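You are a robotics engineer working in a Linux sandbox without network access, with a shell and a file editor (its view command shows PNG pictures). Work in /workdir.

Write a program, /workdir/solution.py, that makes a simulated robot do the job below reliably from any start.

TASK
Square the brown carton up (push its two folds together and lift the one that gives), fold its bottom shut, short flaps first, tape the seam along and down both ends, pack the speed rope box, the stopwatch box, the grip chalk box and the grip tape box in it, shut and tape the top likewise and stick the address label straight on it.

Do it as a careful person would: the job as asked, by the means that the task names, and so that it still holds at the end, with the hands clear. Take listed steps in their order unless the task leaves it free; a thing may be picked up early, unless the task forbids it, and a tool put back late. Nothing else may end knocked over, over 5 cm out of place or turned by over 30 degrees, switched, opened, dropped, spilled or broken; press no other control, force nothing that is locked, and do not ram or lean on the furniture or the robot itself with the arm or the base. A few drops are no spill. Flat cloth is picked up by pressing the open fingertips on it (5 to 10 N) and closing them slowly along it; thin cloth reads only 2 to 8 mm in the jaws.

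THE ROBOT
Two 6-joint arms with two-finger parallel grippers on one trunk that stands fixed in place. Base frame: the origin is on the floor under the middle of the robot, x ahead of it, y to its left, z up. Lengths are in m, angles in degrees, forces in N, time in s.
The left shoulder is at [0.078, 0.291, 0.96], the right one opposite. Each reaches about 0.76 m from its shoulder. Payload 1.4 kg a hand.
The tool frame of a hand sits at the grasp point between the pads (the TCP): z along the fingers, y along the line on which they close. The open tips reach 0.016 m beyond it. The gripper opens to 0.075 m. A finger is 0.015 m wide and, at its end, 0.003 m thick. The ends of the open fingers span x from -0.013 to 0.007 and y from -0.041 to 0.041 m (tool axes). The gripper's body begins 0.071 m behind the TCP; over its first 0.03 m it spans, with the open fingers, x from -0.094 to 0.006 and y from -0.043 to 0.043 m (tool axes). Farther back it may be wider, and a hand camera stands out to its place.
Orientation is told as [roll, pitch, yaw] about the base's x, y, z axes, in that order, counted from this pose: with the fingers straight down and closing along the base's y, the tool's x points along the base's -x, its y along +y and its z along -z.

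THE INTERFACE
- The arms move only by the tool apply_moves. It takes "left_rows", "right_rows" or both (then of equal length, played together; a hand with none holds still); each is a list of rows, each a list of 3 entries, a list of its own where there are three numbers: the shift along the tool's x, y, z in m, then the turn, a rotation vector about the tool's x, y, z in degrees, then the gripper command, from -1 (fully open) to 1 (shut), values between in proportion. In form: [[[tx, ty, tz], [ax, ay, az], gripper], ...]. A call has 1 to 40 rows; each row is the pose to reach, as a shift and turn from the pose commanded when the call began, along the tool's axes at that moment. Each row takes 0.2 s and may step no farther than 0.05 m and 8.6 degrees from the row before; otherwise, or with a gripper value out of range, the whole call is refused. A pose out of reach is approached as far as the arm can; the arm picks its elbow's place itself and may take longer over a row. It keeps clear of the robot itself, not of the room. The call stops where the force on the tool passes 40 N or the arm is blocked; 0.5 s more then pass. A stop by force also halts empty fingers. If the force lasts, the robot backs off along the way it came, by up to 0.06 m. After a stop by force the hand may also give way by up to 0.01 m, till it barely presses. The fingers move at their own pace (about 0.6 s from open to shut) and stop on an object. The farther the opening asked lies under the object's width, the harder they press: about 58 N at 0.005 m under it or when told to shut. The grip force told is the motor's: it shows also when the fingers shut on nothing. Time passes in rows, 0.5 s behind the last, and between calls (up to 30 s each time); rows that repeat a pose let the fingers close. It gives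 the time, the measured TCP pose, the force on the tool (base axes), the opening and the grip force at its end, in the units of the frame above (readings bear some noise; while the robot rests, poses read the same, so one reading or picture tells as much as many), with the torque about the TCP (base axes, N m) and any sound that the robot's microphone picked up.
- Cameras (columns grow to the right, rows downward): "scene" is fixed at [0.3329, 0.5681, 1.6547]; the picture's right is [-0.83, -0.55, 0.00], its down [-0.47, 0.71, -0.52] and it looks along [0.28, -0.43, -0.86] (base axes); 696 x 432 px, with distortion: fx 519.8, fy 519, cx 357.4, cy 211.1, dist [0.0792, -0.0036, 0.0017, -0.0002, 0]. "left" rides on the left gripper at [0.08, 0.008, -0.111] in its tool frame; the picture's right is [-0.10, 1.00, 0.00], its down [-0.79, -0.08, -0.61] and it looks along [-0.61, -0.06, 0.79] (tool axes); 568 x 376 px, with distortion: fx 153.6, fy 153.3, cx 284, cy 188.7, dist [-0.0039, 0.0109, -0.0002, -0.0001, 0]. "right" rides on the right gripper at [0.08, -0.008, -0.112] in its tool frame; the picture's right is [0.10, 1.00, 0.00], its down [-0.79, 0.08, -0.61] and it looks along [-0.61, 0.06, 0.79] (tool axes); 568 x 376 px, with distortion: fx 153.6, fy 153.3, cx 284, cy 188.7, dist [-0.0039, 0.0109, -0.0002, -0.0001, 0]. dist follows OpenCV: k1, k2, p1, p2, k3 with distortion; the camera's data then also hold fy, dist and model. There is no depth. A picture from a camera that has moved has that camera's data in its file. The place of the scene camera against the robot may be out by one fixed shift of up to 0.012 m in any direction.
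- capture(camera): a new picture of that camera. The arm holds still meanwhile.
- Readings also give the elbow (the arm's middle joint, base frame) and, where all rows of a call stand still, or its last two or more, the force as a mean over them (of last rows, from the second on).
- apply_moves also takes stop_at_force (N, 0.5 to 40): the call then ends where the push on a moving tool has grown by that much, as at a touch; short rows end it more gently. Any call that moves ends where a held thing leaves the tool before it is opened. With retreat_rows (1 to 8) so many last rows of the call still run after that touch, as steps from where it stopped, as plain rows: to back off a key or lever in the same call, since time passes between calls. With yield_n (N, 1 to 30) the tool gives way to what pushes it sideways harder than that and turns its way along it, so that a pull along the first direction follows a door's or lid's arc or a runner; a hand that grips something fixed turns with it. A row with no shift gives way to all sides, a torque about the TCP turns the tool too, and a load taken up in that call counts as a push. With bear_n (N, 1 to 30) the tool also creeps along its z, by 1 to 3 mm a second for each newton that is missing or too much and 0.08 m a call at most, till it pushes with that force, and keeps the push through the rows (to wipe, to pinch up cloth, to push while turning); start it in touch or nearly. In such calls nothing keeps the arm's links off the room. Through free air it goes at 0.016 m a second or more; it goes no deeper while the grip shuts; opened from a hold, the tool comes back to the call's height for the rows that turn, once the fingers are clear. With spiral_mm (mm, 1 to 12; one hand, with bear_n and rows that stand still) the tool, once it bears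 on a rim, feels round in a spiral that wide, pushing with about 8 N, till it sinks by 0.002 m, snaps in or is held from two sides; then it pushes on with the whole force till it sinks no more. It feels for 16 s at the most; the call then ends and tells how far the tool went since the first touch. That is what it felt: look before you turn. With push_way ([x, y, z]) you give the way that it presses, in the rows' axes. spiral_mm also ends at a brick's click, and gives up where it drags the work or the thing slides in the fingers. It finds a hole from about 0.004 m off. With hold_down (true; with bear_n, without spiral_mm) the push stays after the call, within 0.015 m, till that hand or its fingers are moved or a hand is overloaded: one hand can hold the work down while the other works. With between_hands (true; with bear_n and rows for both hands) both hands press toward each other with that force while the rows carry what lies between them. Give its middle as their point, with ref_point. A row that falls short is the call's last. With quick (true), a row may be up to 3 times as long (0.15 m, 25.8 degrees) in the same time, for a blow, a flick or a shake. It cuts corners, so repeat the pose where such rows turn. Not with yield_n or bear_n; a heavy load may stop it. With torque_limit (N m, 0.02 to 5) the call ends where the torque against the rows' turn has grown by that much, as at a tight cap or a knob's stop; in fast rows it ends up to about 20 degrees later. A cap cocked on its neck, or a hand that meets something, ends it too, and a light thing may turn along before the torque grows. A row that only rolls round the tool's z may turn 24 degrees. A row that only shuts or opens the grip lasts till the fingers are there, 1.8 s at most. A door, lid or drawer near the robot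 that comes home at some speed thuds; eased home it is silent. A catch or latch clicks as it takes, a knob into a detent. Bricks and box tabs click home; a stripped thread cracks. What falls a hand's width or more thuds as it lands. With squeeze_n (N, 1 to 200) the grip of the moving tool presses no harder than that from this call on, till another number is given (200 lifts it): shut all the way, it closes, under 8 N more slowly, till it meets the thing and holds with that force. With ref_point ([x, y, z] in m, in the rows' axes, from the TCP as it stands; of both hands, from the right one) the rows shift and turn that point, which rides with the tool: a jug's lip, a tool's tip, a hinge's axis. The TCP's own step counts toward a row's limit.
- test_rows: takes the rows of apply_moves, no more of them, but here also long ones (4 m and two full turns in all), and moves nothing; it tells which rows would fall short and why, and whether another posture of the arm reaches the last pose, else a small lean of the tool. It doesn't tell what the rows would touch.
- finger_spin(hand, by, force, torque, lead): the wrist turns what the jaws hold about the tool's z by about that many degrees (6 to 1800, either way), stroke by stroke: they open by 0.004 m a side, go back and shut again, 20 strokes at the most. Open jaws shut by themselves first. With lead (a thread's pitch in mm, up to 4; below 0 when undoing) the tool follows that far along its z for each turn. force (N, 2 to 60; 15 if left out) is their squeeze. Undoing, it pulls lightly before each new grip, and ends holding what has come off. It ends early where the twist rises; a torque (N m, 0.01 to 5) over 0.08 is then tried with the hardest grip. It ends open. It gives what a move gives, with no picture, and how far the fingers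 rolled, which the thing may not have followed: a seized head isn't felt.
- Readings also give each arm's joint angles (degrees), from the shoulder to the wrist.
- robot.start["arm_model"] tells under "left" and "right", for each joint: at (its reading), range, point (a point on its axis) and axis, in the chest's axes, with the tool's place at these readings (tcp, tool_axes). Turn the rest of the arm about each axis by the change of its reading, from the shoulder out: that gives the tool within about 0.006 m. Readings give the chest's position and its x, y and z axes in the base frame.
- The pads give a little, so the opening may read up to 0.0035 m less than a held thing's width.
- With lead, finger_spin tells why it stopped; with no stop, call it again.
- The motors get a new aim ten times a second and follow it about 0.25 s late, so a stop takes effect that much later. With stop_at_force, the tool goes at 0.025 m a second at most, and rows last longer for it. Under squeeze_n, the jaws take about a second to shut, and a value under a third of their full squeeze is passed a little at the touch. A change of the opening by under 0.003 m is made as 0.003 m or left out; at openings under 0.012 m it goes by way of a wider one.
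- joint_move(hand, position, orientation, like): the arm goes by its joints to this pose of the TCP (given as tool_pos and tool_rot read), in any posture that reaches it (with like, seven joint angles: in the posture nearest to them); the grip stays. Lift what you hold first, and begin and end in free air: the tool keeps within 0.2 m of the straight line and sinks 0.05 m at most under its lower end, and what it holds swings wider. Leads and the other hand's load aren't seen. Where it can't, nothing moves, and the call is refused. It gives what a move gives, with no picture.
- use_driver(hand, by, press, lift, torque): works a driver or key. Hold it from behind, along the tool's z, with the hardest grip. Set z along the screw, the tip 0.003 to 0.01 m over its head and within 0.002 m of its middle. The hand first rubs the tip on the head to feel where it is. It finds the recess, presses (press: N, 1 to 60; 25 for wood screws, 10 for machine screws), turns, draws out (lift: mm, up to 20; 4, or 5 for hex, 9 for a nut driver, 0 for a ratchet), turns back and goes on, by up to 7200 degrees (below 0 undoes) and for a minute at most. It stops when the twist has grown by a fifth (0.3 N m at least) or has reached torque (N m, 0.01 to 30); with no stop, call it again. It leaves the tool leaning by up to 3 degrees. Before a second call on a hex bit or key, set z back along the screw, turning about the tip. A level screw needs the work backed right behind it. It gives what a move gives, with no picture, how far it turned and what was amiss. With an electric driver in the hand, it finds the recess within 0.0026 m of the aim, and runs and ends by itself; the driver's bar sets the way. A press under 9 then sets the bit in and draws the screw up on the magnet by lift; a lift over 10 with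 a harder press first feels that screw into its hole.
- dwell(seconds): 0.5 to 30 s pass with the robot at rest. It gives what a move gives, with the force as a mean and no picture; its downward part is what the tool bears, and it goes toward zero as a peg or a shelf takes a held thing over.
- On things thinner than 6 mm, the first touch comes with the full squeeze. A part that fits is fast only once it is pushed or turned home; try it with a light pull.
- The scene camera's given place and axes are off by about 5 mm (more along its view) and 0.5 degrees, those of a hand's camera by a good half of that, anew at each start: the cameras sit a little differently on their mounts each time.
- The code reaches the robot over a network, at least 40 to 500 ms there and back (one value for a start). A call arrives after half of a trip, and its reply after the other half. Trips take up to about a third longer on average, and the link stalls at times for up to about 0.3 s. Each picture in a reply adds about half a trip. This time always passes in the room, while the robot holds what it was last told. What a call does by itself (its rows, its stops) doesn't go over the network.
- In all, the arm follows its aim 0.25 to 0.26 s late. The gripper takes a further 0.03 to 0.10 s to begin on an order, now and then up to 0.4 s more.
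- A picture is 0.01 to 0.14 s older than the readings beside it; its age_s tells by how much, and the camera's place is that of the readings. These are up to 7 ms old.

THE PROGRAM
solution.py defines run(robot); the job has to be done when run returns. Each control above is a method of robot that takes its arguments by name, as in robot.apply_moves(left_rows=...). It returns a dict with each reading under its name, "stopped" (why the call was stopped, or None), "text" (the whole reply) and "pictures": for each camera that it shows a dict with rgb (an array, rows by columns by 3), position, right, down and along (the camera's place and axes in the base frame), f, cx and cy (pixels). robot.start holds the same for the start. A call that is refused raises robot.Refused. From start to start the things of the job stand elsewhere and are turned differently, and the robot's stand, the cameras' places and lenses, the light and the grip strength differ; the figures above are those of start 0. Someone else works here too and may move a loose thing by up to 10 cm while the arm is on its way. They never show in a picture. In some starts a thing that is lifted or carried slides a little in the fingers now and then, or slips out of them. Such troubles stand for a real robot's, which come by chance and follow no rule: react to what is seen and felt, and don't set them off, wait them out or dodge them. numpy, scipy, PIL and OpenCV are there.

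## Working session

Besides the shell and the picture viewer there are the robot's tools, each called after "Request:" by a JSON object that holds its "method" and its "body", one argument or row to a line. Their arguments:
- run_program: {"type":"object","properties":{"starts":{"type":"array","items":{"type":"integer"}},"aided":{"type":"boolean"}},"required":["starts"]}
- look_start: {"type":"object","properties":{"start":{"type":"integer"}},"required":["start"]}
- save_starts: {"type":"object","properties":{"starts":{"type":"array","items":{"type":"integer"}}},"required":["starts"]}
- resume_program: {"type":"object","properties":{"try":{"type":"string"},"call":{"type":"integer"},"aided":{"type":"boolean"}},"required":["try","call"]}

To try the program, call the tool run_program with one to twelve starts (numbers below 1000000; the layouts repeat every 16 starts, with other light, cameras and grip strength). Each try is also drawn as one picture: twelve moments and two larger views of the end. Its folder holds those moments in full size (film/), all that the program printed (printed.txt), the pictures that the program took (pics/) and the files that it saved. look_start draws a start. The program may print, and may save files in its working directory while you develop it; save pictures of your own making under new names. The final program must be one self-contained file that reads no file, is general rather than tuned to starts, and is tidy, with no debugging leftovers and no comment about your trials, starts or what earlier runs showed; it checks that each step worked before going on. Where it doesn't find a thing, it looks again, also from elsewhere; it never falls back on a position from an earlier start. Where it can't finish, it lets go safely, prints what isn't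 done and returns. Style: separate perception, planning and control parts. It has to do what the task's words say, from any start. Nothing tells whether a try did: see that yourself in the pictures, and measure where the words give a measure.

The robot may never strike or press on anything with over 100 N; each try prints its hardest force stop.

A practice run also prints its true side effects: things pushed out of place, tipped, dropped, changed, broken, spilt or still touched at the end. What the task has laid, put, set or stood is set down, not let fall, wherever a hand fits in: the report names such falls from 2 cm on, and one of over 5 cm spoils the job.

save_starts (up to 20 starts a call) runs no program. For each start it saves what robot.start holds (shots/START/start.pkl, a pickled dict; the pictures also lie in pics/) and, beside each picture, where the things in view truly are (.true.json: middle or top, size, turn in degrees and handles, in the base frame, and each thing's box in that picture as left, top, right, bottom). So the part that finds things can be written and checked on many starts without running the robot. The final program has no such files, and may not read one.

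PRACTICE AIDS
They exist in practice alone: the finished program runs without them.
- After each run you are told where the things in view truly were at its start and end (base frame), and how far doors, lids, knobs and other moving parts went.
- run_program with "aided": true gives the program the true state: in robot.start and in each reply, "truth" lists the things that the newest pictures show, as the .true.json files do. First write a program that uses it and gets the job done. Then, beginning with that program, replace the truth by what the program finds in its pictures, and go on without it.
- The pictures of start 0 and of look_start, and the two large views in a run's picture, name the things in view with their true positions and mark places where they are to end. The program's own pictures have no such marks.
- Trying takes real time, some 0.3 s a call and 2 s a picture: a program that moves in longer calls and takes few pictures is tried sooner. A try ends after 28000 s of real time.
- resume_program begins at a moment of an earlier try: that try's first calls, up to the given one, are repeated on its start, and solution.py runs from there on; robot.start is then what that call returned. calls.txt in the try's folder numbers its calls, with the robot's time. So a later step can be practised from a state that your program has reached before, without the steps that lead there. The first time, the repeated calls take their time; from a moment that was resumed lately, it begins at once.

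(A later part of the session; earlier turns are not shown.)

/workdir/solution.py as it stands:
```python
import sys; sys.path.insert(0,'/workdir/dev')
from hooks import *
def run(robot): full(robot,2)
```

View /workdir/v/ends.png

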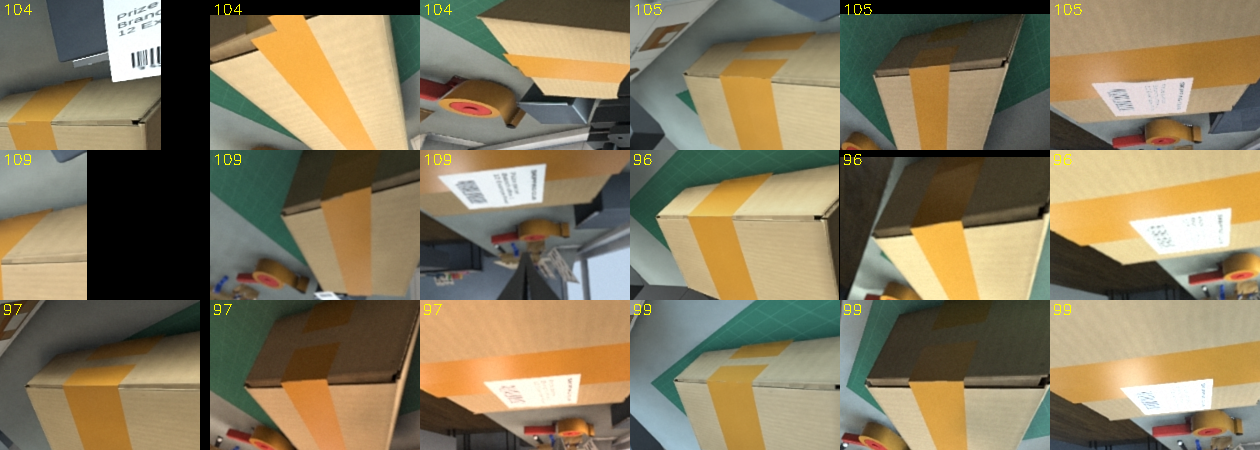

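```bash
cd /workdir/dev; cat ends.py; ls /workdir/runs/118_start101/ /workdir/runs/118_start101/film; ls /workdir/runs/118_start101/pics | tail -8; tail -3 /workdir/runs/118_start101/calls.txt
```

```text
"""montage of the top's tape check (both ends) and the label picture; usage: ends.py RUNPREFIX"""
import glob,json,sys,numpy as np,cv2
rows=[]
for d in sorted(glob.glob(f'/workdir/runs/{sys.argv[1]}*/')):
    fs=sorted(glob.glob(d+'pics/*.json'),key=lambda f:int(f.split('/')[-1].split('_')[0])); J=[json.load(open(f)) for f in fs]
    k=[i for i,(f,j) in enumerate(zip(fs,J)) if 'right' in f[-12:] and j['position'][0]>0.6 and j['position'][2]>0.99 and j['along'][1]>0.7 and i>len(fs)-40]
    if not k: print('none',d); continue
    k=k[-1]; ims=[]
    for i,pt in ((k,(0.56,-0.11,0.79)),(k+1,(0.42,-0.02,0.8)),(len(fs)-2,(0.48,-0.08,0.82))):
        j=J[i]; v=np.array(pt)-j['position']; c=np.array([j['right'],j['down'],j['along']])@v; u=(int(j['cx']+j['f']*c[0]/c[2]),int(j['cy']+j['f']*c[1]/c[2]))
        im=cv2.copyMakeBorder(cv2.imread(fs[i][:-4]+'png'),300,300,300,300,0); im=im[u[1]+300-75:u[1]+300+75,u[0]+300-105:u[0]+300+105].copy()
        if im.shape[:2]!=(150,210): im=np.zeros((150,210,3),np.uint8)
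        cv2.putText(im,d.split('start')[-1][:-1],(2,14),0,0.5,(0,255,255),1); ims.append(im)
    rows.append(np.hstack(ims))
rows+=[rows[0]*0]*(len(rows)%2)
cv2.imwrite('/workdir/v/ends.png',np.vstack([np.hstack(rows[i:i+2]) for i in range(0,len(rows),2)]))
/workdir/runs/118_start101/:
calls.txt
film
film.png
pics
printed.txt
solution.py

/workdir/runs/118_start101/film:
00_0s.png
01_45s.png
02_129s.png
03_187s.png
04_304s.png
05_431s.png
06_664s.png
07_913s.png
08_1126s.png
09_1321s.png
10_1635s.png
11_1887s.png
788_left.json
788_left.png
791_left.json
791_left.png
808_left.json
808_left.png
811_right.json
811_right.png
750 1881.7 s capture
751 1883.8 s apply_moves
752 1887.4 s apply_moves
```

```bash
cd /workdir/dev; export OMP_NUM_THREADS=1 OPENBLAS_NUM_THREADS=1; python wrap.py; (python mock.py '[3]' 2>&1 | tail -5) & (python mock.py '[14]' 2>&1 | tail -5); wait; python - <<'E'
import cv2,glob,numpy as np
rows=[]
for s in (101,108):
    fs=sorted(glob.glob(f'/workdir/runs/118_start{s}/film/*.png')); im=cv2.imread(fs[-1])
    ps=sorted(glob.glob(f'/workdir/runs/118_start{s}/pics/*.png'),key=lambda f:int(f.split('/')[-1].split('_')[0]))
    rows.append(np.hstack([cv2.resize(x,(480,320)) for x in (im,cv2.imread(ps[-2]),cv2.imread(ps[-1]))]))
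cv2.imwrite('/workdir/v/a.png',np.vstack(rows))
E
```

```text
== 14 FAIL TypeError('MH.play() takes from 2 to 3 positional arguments but 5 were given') follow:190 < move:199 < go:118 < pick:268 < ferry:208 < g:64 < <lambda>:220 calls 0 rows 0 pics 0 14s
   Fpre:rope(0.46,0.23)
   
== 3 FAIL TypeError('MH.play() takes from 2 to 3 positional arguments but 5 were given') follow:190 < move:199 < go:118 < drag_box:153 < g:64 < ferry:187 < g:64 calls 0 rows 0 pics 0 23s
   Fpre:chal(0.71,-0.03) Dpre:chal(0.71,-0.03)
   
```

View /workdir/v/a.png

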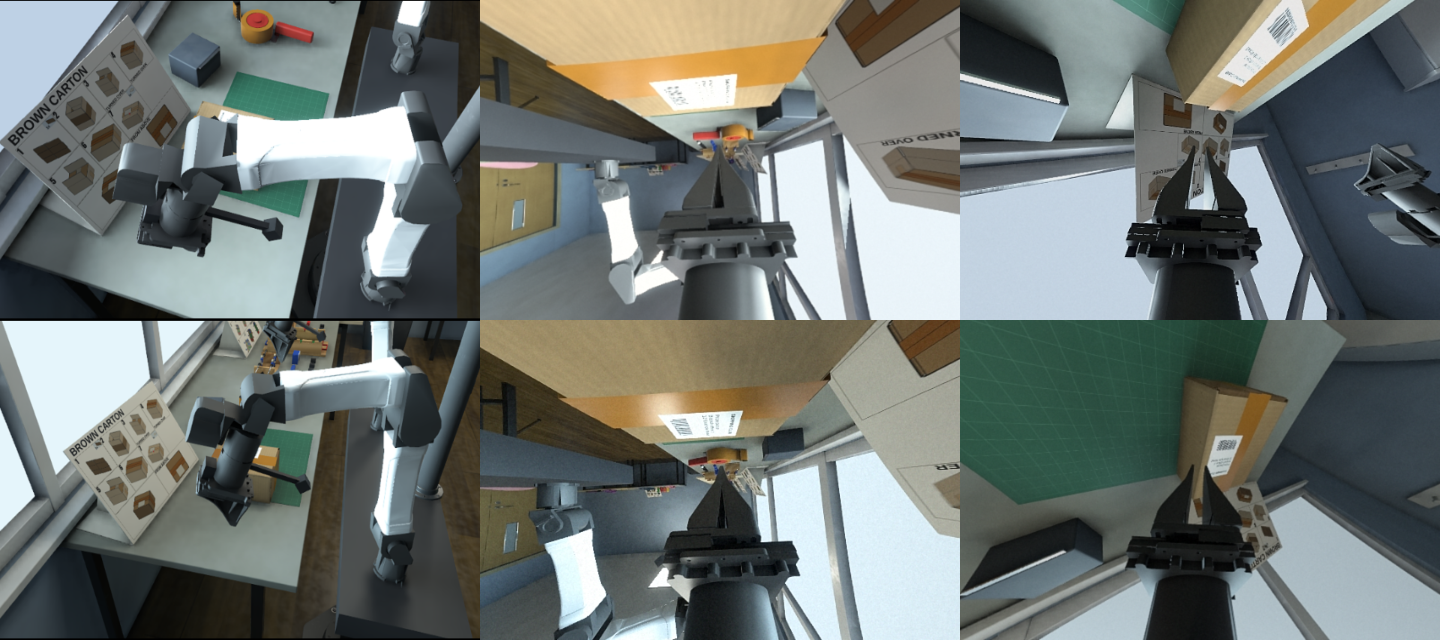

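```bash
cd /workdir/dev; export OMP_NUM_THREADS=1 OPENBLAS_NUM_THREADS=1; grep -n "def play\|def send" mock.py hooks.py; sed -i -E 's/def play\((\w+), ?tracks, ?rest=1, ?\*\*(\w+)\)/def play(\1,tracks,rest=1,keeps=0,\2=None)/' mock.py; grep -n "def play" -A4 mock.py | cut -c1-220; (python mock.py '[3]' 2>&1 | tail -3) & (python mock.py '[14]' 2>&1 | tail -3); wait
```

```text
mock.py:16:    def play(s,tracks,rest=1,**o):
hooks.py:102:def send(s,*a):
16:    def play(s,tracks,rest=1,keeps=0,o=None):
17-        s.heard+=['rip']*3; w=s.w; who=caller(); s.calls+=1; s.rows+=len(list(tracks.values())[0])+rest
18-        ob={n:Blocks(t.hull()) for n,t in w.things.items() if t and n not in('mat','carton','address label')}; tb=w.planner.table()
19-        for row in zip(*tracks.values()):
20-            for h,(q,j,wr) in zip(tracks,row):
== 14 ok calls 566 rows 6253 pics 126 38s
   Fpre:rope(0.46,0.23) F:chal(0.62,0.14) F:tape(0.75,0.13) D:tape(0.75,0.13) F:tape(0.65,0.16) F:stop(0.71,0.25) D:stop(0.71,0.25) F:stop(0.63,0.20)
   
== 3 ok calls 535 rows 5924 pics 116 42s
   Fpre:chal(0.71,-0.03) Dpre:chal(0.71,-0.03) Fpre:stop(0.39,0.18) F:chal(0.69,0.04) F:tape(0.64,0.22) [slack take_box:874 -9]
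   
```

```bash
cd /workdir/dev/src; sed -n 640,975p 40_skills.py; cat 60_job.py
```

```text
    worker.carry("right", place, GUN_JAWS)
    worker.look("tape gun", hands=["right"], views=[worker.picture("right")])


def gun_needs(gun, *grasps):
    grasps = grasps or (GUN_TAPING_GRASP, GUN_TAPING_GRASP @ Pose(-0.09 * Z))
    return [gun], [{"right": Way(gun.pose @ grasp, GUN_JAWS)} for grasp in (GUN_CARRYING_GRASP, *grasps)]


def gun_station(worker, gun, turns, *grasps):
    """A place beside the mat at which the gun can be held in several ways."""
    wish = gun.put(max(min(gun.pose.p[0], 0.46), mat_front(worker) + 0.08), min(gun.pose.p[1], mat_right(worker) - 0.14), 58)
    return worker.planner.station("tape gun", wish, lambda there: gun_needs(there, *grasps), turns)


def shift_gun(worker, place, what):
    """If the gun has to be taken in a way that will not do for this place, it is set down and taken anew on the way."""
    arm = worker.hands.arms["right"]

    def there():
        gun = worker.things["tape gun"]
        return gun is not None and gun.pose.gap(place.pose)[0] < 0.015 and gun.pose.gap(place.pose)[1] < 8

    def act():
        if "right" not in worker.cargo:
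            take_gun(worker, gun_grasp(arm, worker.things["tape gun"]))
        grasp = worker.cargo["right"].grasp
        direct = arm.reaches(place.pose @ grasp) > -2
        put_gun(worker, place if direct else gun_station(worker, place, range(-120, 31, 15), grasp))

    worker.until(there, act, what, 5)


def lay_gun_ready(worker):
    """Turns the gun on the table, so that the hand can take it the other way round."""
    gun = worker.things["tape gun"]
    if worker.planner.merit("tape gun", gun, gun_needs) < 0.5:
        shift_gun(worker, gun_station(worker, gun, (0, -6, 6, -12, 12)), "lay the tape gun ready")


def bring_flaps_together(worker):
    """Flaps that stand too far apart for the left hand's span are brought down one after the other."""
    hands, carton, start = worker.hands, worker.carton, min(worker.carton.upper[1], 70) - 3
    above, *shutting = flap_shutting(carton, "right")
    worker.go(right=above)
    hands.move("right", *shutting, speed=0.04, rest=2)
    if np.linalg.norm(hands.lag("right")) > 0.014:
        raise Failed("the fingertip slipped off the flap")
    worker.things["carton"] = carton.folded({3: 90})
    worker.go(left=astride(carton, start, True) + (0.04 * Z + 0.01 * carton.pose.R[:, 1]))
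    hands.move("left", astride(carton, start, True) + 0.008 * carton.pose.R[:, 1], speed=0.05)
    hands.move("left", *[astride(carton, start + share * (90 - start), True, 7 * share) for share in np.linspace(0, 1, 8)],
               speed=0.04, rest=2)
    hands.follow(left=[Way(push=holding_down(carton))], right=[Way(push=FREE)], rest=2)
    hands.move("right", long_flap_pushes(carton)["right"].way(90, gap=0.05) + 0.03 * Z, speed=0.08)


def press_flaps_together(worker):
    hands, carton = worker.hands, worker.carton
    start = min(np.mean(carton.upper[1::2]), 80) - 3
    worker.go(left=astride(carton, start) + 0.04 * Z)
    hands.move("left", astride(carton, start) + 0.005 * Z, speed=0.05)
    stages = ((45, 0.15), (55, 0.3), (65, 0.55), (75, 0.75), (85, 0.9), (90, 1))
    hands.move("left", *[astride(carton, max(angle, start)).pushing(share * holding_down(carton)) for angle, share in stages],
               speed=0.04, rest=3)


def hold_flaps_shut(worker):
    (press_flaps_together if min(worker.carton.upper[1::2]) > 40 else bring_flaps_together)(worker)
    held_up = worker.hands.lag("left")[2] < -0.012
    if held_up or min(worker.look("carton", worker.carton.folded(SHUT_FLAPS), flaps={1: (0, 90), 3: (0, 90)}).upper[1::2]) < 78:
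        raise Failed("the long flaps did not go down")


def run_gun_along(worker):
    """The tape rips as it unrolls, about once in 27 mm, and snaps when it is cut. Returns whether it was laid in one piece."""
    hands, carton = worker.hands, worker.carton

    def play(force, *stages):
        for rows in stages:
            hands.together(*taping.moments(rows, Way(push=force)), speed=0.04, rest=2)

    def sounds():
        heard, hands.heard = hands.heard, []
        return [sound for sound in heard if sound in ("rip", "snap")]

    worker.go(right=Taping(carton, worker.cargo["right"].grasp).way(*Taping.APPROACH[0]))
    taping = Taping(carton, worker.check_cargo("right", [worker.picture(hand) for hand in HANDS]))
    sounds()
    play(holding_down(carton), Taping.APPROACH, Taping.FIRST_WALL[:1], Taping.FIRST_WALL[1:])
    if sounds()[-1:] != ["rip"]:
        raise Failed("the tape did not stick")
    play(holding_down(carton), Taping.FIRST_HALF)
    over, beside = hands.target("left"), steadying(carton)
    back, up, aside = [over + carton.pose.R @ step for step in ((-0.02, 0, 0.004), (-0.035, 0.01, 0.018), (-0.035, 0.055, 0.025))]
    hands.move("left", Way(push=0.15 * holding_down(carton)), Way(back, push=FREE), up, Way(aside, SHUT), beside + 0.025 * Z,
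               speed=0.08)
    hands.move("left", beside.pushing(FREE), beside, speed=0.05, rest=2)
    play(beside.push, Taping.SECOND_HALF, Taping.LAST_WALL[:3], Taping.LAST_WALL[3:])
    in_one_piece = sounds()[:7] == ["rip"] * 7
    for row in Taping.CUT:
        play(beside.push, [row])
        if "snap" in sounds():
            break
    play(beside.push, Taping.leaving(row[2]))
    hands.move("left", Way(push=FREE), beside + 0.06 * Z)
    return in_one_piece


def tape_seam(worker, crease_flaps):
    """The tape counts as laid once it has both sounded and looked right."""
    tries, heard, seen = itertools.count(), False, False

    def lay_tape():
        bring(worker, sealing_place(worker), taping_needs, slide_by_the_sides, SEALING_TURNS, 0.6 if next(tries) else 0)
        crease_flaps(worker)
        lay_gun_ready(worker)
        worker.park("right")
        hold_flaps_shut(worker)
        take_gun(worker, GUN_TAPING_GRASP)
        worker.hands.shift("right", 0.06 * Z, rest=2)
        return run_gun_along(worker)

    def put_gun_down():
        if "right" in worker.cargo:
            worker.park("left")
            put_gun(worker, worker.cargo["right"].origin)

    def act():
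        nonlocal heard, seen
        put_gun_down()
        heard = heard or lay_tape()
        put_gun_down()
        heard = seen = heard and worker.sees_tape()

    worker.until(lambda: seen, act, "tape the seam", 5)
    worker.things["carton"] = worker.carton.folded(SHUT_FLAPS).but(taped=True)


def tape_bottom(worker):
    tape_seam(worker, crease_bottom_flaps)


def tape_top(worker):
    tape_seam(worker, crease_top_flaps)


def return_gun(worker):
    shift_gun(worker, worker.homes["tape gun"], "put the tape gun back")


# =====================================================================================
# The job: turning the carton over and packing it
# =====================================================================================

def turned_over(carton):
    """The carton that rests on its shut end, seen from its other end."""
    return Carton(carton.pose @ Pose(FREE, ry(180)), 180 - carton.shear, lower=(90,) * 4)


def tumbling_needs(carton):
    shapes, moments = [], []
    while carton.pose.R[2, 2] > -0.7:
        tumble = Tumble(carton, carton)
        shapes += [tumble.turned(0), tumble.turned(45)]
        moments += [tumble.hold(angle) for angle in (0, 90)]
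        carton = tumble.turned(90)
    upright = turned_over(carton)
    moments += [flaps_pushed(spreading_pushes(upright), angle) for angle in (0, -124)]
    return shapes + [upright.folded({1: -110, 3: -110})], moments


def tumbling_place(worker):
    carton = worker.carton
    x, y, _ = vec(max(0.45, mat_front(worker) + 0.075), -0.07, 0) - carton.pose.at(Tumble.CENTRE)
    return carton.varied(x, y, -carton.heading)


def tumble_once(worker):
    hands, carton = worker.hands, worker.carton
    tumble = Tumble(carton, worker.planner.station("carton", tumbling_place(worker), tumbling_needs))
    take_by_the_sides(worker, functools.partial(tumble.hold, 0, 0))
    hands.load.update(left=(0.45, TIP), right=(0.45, TIP))
    hands.together(*[tumble.hold(angle, 0.012) for angle in (0, 10, 20, 30, 40, 50, 60, 70, 80, 85)], speed=0.06, rest=2)
    worker.things["carton"] = tumble.turned(90)
    leave_the_sides(worker, functools.partial(tumble.hold, 90, 0))
    worker.look("carton", tumble.turned(90), tumble.turned(0), carton)


def spread_long_flaps(worker):
    hands, pushes = worker.hands, spreading_pushes(worker.carton)
    start = max(worker.carton.upper[1::2])
    worker.go(**flaps_pushed(pushes, start, gap=0.002, beyond=0.067))
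    hands.together(flaps_pushed(pushes, start, gap=0.009, beyond=0.027), flaps_pushed(pushes, start, gap=0.009), speed=0.05)
    swing(hands, pushes, start, -124)
    hands.together(flaps_pushed(pushes, -100, 0.1), flaps_pushed(pushes, -75), flaps_pushed(pushes, -60),
                   flaps_pushed(pushes, -60, gap=0.03, beyond=0.017), speed=0.05)
    look_at_flaps(worker, {1: -62, 3: -62})


def turn_over(worker):
    bring(worker, tumbling_place(worker), tumbling_needs, slide_by_the_sides, content=1)
    worker.until(lambda: worker.carton.pose.R[2, 2] < -0.9, lambda: tumble_once(worker), "turn the carton over", 5)
    worker.things["carton"] = turned_over(worker.carton)
    worker.until(lambda: max(worker.carton.upper[1::2]) < -45, lambda: spread_long_flaps(worker), "spread the long flaps")


def taking_needs(box):
    way = Way(box.pose @ Packing.grasp(box), WIDE)
    return [box], [{"right": way}]


def handing_needs(box):
    shapes, moments = taking_needs(box)
    return shapes, moments + [{"left": Way(box.pose @ box_grasp(box, 0, 0.02, -15), WIDE)}]


def facing_ahead(box):
    return box.put(*box.pose.p[:2], wrap(box.pose.yaw, 180))


def hand_over(worker, name):
    """Brings a box to where the right hand can take it as it is to be packed."""
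    def spot():
        wish = box_at(worker, name, max(0.38, mat_front(worker) + 0.05), worker.carton.pose.p[1] + 0.235, 0)
        return worker.planner.station(name, wish, handing_needs, (0, 15, 30, -15))

    shift_box(worker, name, spot, lambda box: worker.planner.merit(name, facing_ahead(box), taking_needs) > 0.25, 8)


def take_box(worker, name):
    hand_over(worker, name)
    if name not in worker.packed:
        box = worker.things[name] = facing_ahead(worker.things[name])
        worker.pick("right", name, Way(Packing.grasp(box), WIDE), box.size[1], box.squeeze)
        worker.hands.shift("right", 0.03 * Z)


def put_in(worker):
    hands, cargo = worker.hands, worker.cargo["right"]
    worker.go(right=Packing(worker.carton, worker.packed).descent(cargo.thing, cargo.grasp)[0])
    views = [worker.picture("right"), worker.view("left", worker.carton.corners(), [])]
    packing = Packing(worker.look("carton", hands=["left"], views=views), worker.packed)
    *above, floor = packing.descent(cargo.thing, worker.check_cargo("right", views))
    worker.park("left")
    hands.move("right", *above, speed=0.08, rest=2)
    hands.settle("right")
    hands.lower("right", floor)
    worker.release("right", None)
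    on_others = hands.pose("right").p[2] > floor.pose.p[2] + 0.015
    worker.stow(cargo.thing.but(pose=packing.place(cargo.thing, 0.035 * on_others)))
    hands.set_jaws("right", cargo.width + 0.011)
    hands.move("right", Way(hands.target("right")) + 0.025 * Z, *packing.way_out())
    worker.look_inside()


def shove_rope(worker):
    hands, packing = worker.hands, Packing(worker.carton, worker.packed)
    ways = packing.shove()
    worker.pinch("left", packing_pinch(worker.carton), 0.05 * Z)
    worker.go(right=ways[0])
    hands.move("right", *ways[1:3], speed=0.06, rest=2)
    hands.move("right", *ways[3:5], speed=0.03, rest=2)
    hands.move("right", ways[5], *packing.way_out(0.012))
    worker.unpinch("left", 0.04 * Z + 0.04 * worker.carton.pose.R[:, 1])
    worker.look_inside()


def part_boxes(worker):
    """Opens the jaws between two boxes, to make room for the last."""
    hands, packing = worker.hands, Packing(worker.carton, worker.packed)
    above, between = packing.parting()
    worker.go(right=packing.way_out()[-1])
    worker.park("left")
    hands.move("right", Way(jaws=SHUT), packing.way_out()[0], above, speed=0.08, rest=3)
    hands.settle("right")
    if packing.gap()[1] > 0.01 and hands.lower("right", between):
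        hands.set_jaws("right", *np.arange(0.015, 0.076, 0.006))
        hands.move("right", Way(jaws=0.05))
    hands.move("right", *packing.way_out())
    worker.look_inside()


def packing_needs(carton):
    packing, moments = Packing(carton), [{"right": Way(towing_pinch(carton), SHUT)}]
    for name in Packing.ORDER[:3]:
        box = Box(name, carton.pose)
        moments += [{"right": packing.descent(box, Packing.grasp(box))[k]} for k in (1, -1)]
    return [carton], moments + [{"right": way, "left": Way(packing_pinch(carton), SHUT)} for way in packing.shove()[2:5:2]]


def pack(worker):
    def packing():
        return Packing(worker.carton, worker.packed)

    def place_carton():
        wish = worker.carton.put(max(0.42, mat_front(worker) + 0.06), max(mat_right(worker) + 0.11, -0.26), 0)
        bring(worker, wish, packing_needs, tow_upright, (0, 8, -8, 16), 1)
        return worker.carton.pose

    def act():
        nonlocal place
        if max(np.divide(worker.carton.pose.gap(place), (0.035, 12))) > 1:
            if worker.cargo:
                worker.put_back(*worker.cargo)
            place = place_carton()
        put_in(worker) if worker.cargo else take_box(worker, name)

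    place = place_carton()
    for name in itertools.filterfalse(lambda name: name in worker.packed, Packing.ORDER * 2):  # twice, should one get out again
        with contextlib.suppress(Failed):  # without room on the floor, a box comes to rest on the others
            if name == Packing.CHALK:
                worker.until(lambda: packing().room_beside_rope() > 0.094, lambda: shove_rope(worker),
                             "shove the rope to the wall")
            if name == Packing.WATCH:
                worker.until(lambda: packing().gap()[1] > 0.072, lambda: part_boxes(worker), "part the boxes", 2)
        worker.until(lambda: name in worker.packed, act, f"pack the {name}", 8)


# =====================================================================================
# The job: the label
# =====================================================================================

def label_taking(label):
    """The right hand at the label that stands out of the feeder, and on its way back."""
    stages = ((0, 0), (0.02, 0.003), (0.05, 0.008), (0.09, 0.02))
    return [Way(label.pose @ label_grasp(25) + label.pose.R @ (-far, 0, high), SHUT) for far, high in stages]


def labelling_needs(worker, carton):
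    place, taking = label_place(carton), [{"right": way} for way in label_taking(worker.things["label feeder"].label())]
    laying = {"right": Way(place @ label_grasp(35), SHUT), "left": label_press(place)}
    return [carton], [laying, side_hold(carton)], worker.planner.room_for([], taking)


def take_label(worker):


# =====================================================================================
# The job as a whole
# =====================================================================================

STEPS = (("finding the things", Worker.survey), ("squaring the carton up", square_up), ("folding the bottom shut", fold_bottom),
         ("taping the bottom", tape_bottom), ("turning the carton over", turn_over), ("packing the boxes", pack),
         ("folding the top shut", fold_top), ("taping the top", tape_top), ("putting the tape gun back", return_gun),
         ("sticking the label on", stick_label))


def run(robot):
    worker = Worker(robot)
    for k, (_, step) in enumerate(STEPS):
        try:
            step(worker)
        except Exception as trouble:
            print(f"Stopped: {trouble}. Not done: {', '.join(what for what, _ in STEPS[k:])}.")
            break
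    worker.finish()
```

```bash
cd /workdir/dev; export OMP_NUM_THREADS=1 OPENBLAS_NUM_THREADS=1; diff -r /tmp/src_117 src; python build.py /workdir/solution.py; wc -l /workdir/solution.py; python -c "import ast;ast.parse(open('/workdir/solution.py').read())"; awk 'length>130' /workdir/solution.py | wc -l; head -30 /workdir/solution.py
```

```text
diff -r /tmp/src_117/30_control.py src/30_control.py
99c99
<     def play(self, tracks, rest=1, **options):
---
>     def play(self, tracks, rest, keeps, options):
114c114
<             rows = self.send(rows[:40], options) + rows[40:]
---
>             rows = self.send(rows[:40], keeps, options) + rows[40:]
127c127
<     def send(self, rows, options):
---
>     def send(self, rows, keeps, options):
147c147
<         if slip and self.opening(slip[2]) > 0.8 * openings[slip[2]] - 0.0001:
---
>         if slip and self.opening(slip[2]) > keeps * openings[slip[2]] - 0.0001:
162c162
<     def follow(self, speed=0.12, spin=30.0, rest=1, curved=False, options=None, **paths):
---
>     def follow(self, speed=0.12, spin=30.0, rest=1, curved=False, keeps=0.8, options=None, **paths):
165c165,166
<         Legs are straight, or with `curved` straight in joint space."""
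---
>         Legs are straight, or with `curved` straight in joint space. A thing counts as held while the jaws keep the share `keeps`
>         of their opening."""
189c190
<         self.play(tracks, rest, **(options or {}))
---
>         self.play(tracks, rest, keeps, options or {})
diff -r /tmp/src_117/40_skills.py src/40_skills.py
354c354
<     hands.move("right", *erecting.ways()[:2], speed=0.06)
---
>     hands.move("right", *erecting.ways()[:2], speed=0.06, keeps=0.08)
356c356
<     hands.move("right", *erecting.ways()[2:], speed=0.08, rest=2)
---
>     hands.move("right", *erecting.ways()[2:], speed=0.08, rest=2, keeps=0.2)
981,982c981,984
<     worker.cargo["right"] = Cargo("address label", label, label_grasp(0), hands.grip("right", 15))
<     hands.move("right", *away, speed=0.03, rest=2)
---
>     hands.grip("right", 15)
>     hands.set_jaws("right", SHUT)
>     worker.cargo["right"] = Cargo("address label", label, label_grasp(0), width=0)
>     hands.move("right", *away, speed=0.03, rest=2, keeps=0)
unused ['__matmul__', '__sub__', 'run']
3556 {100: 442, 120: 99, 130: 0, 140: 0, 150: 0}
act ['seen']
3555 /workdir/solution.py
0
import contextlib
import copy
import functools
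import itertools
import math
import re

import cv2
import numpy as np
from scipy.linalg import block_diag
from scipy.spatial.transform import Rotation

# =====================================================================================
# Geometry: rotations, the arms' kinematics, cameras
# =====================================================================================

HANDS = ("left", "right")
OTHER, SIDE = {"left": "right", "right": "left"}, {"left": -1, "right": 1}
X, Y, Z = np.eye(3)
FREE = np.zeros(3)
SHUT, WIDE, TIP = 0.0, 0.075, 0.016 * Z
FINGERS_DOWN = np.diag([-1.0, 1.0, -1.0])


class Failed(Exception):
    """A step that could not be done or confirmed."""


def vec(*values):
    return np.array(values, float)
```

```bash
cd /workdir; cp solution.py /tmp/solution_120.py; rm -rf /tmp/src_120; cp -r dev/src /tmp/src_120
```

```text
(no output)
```

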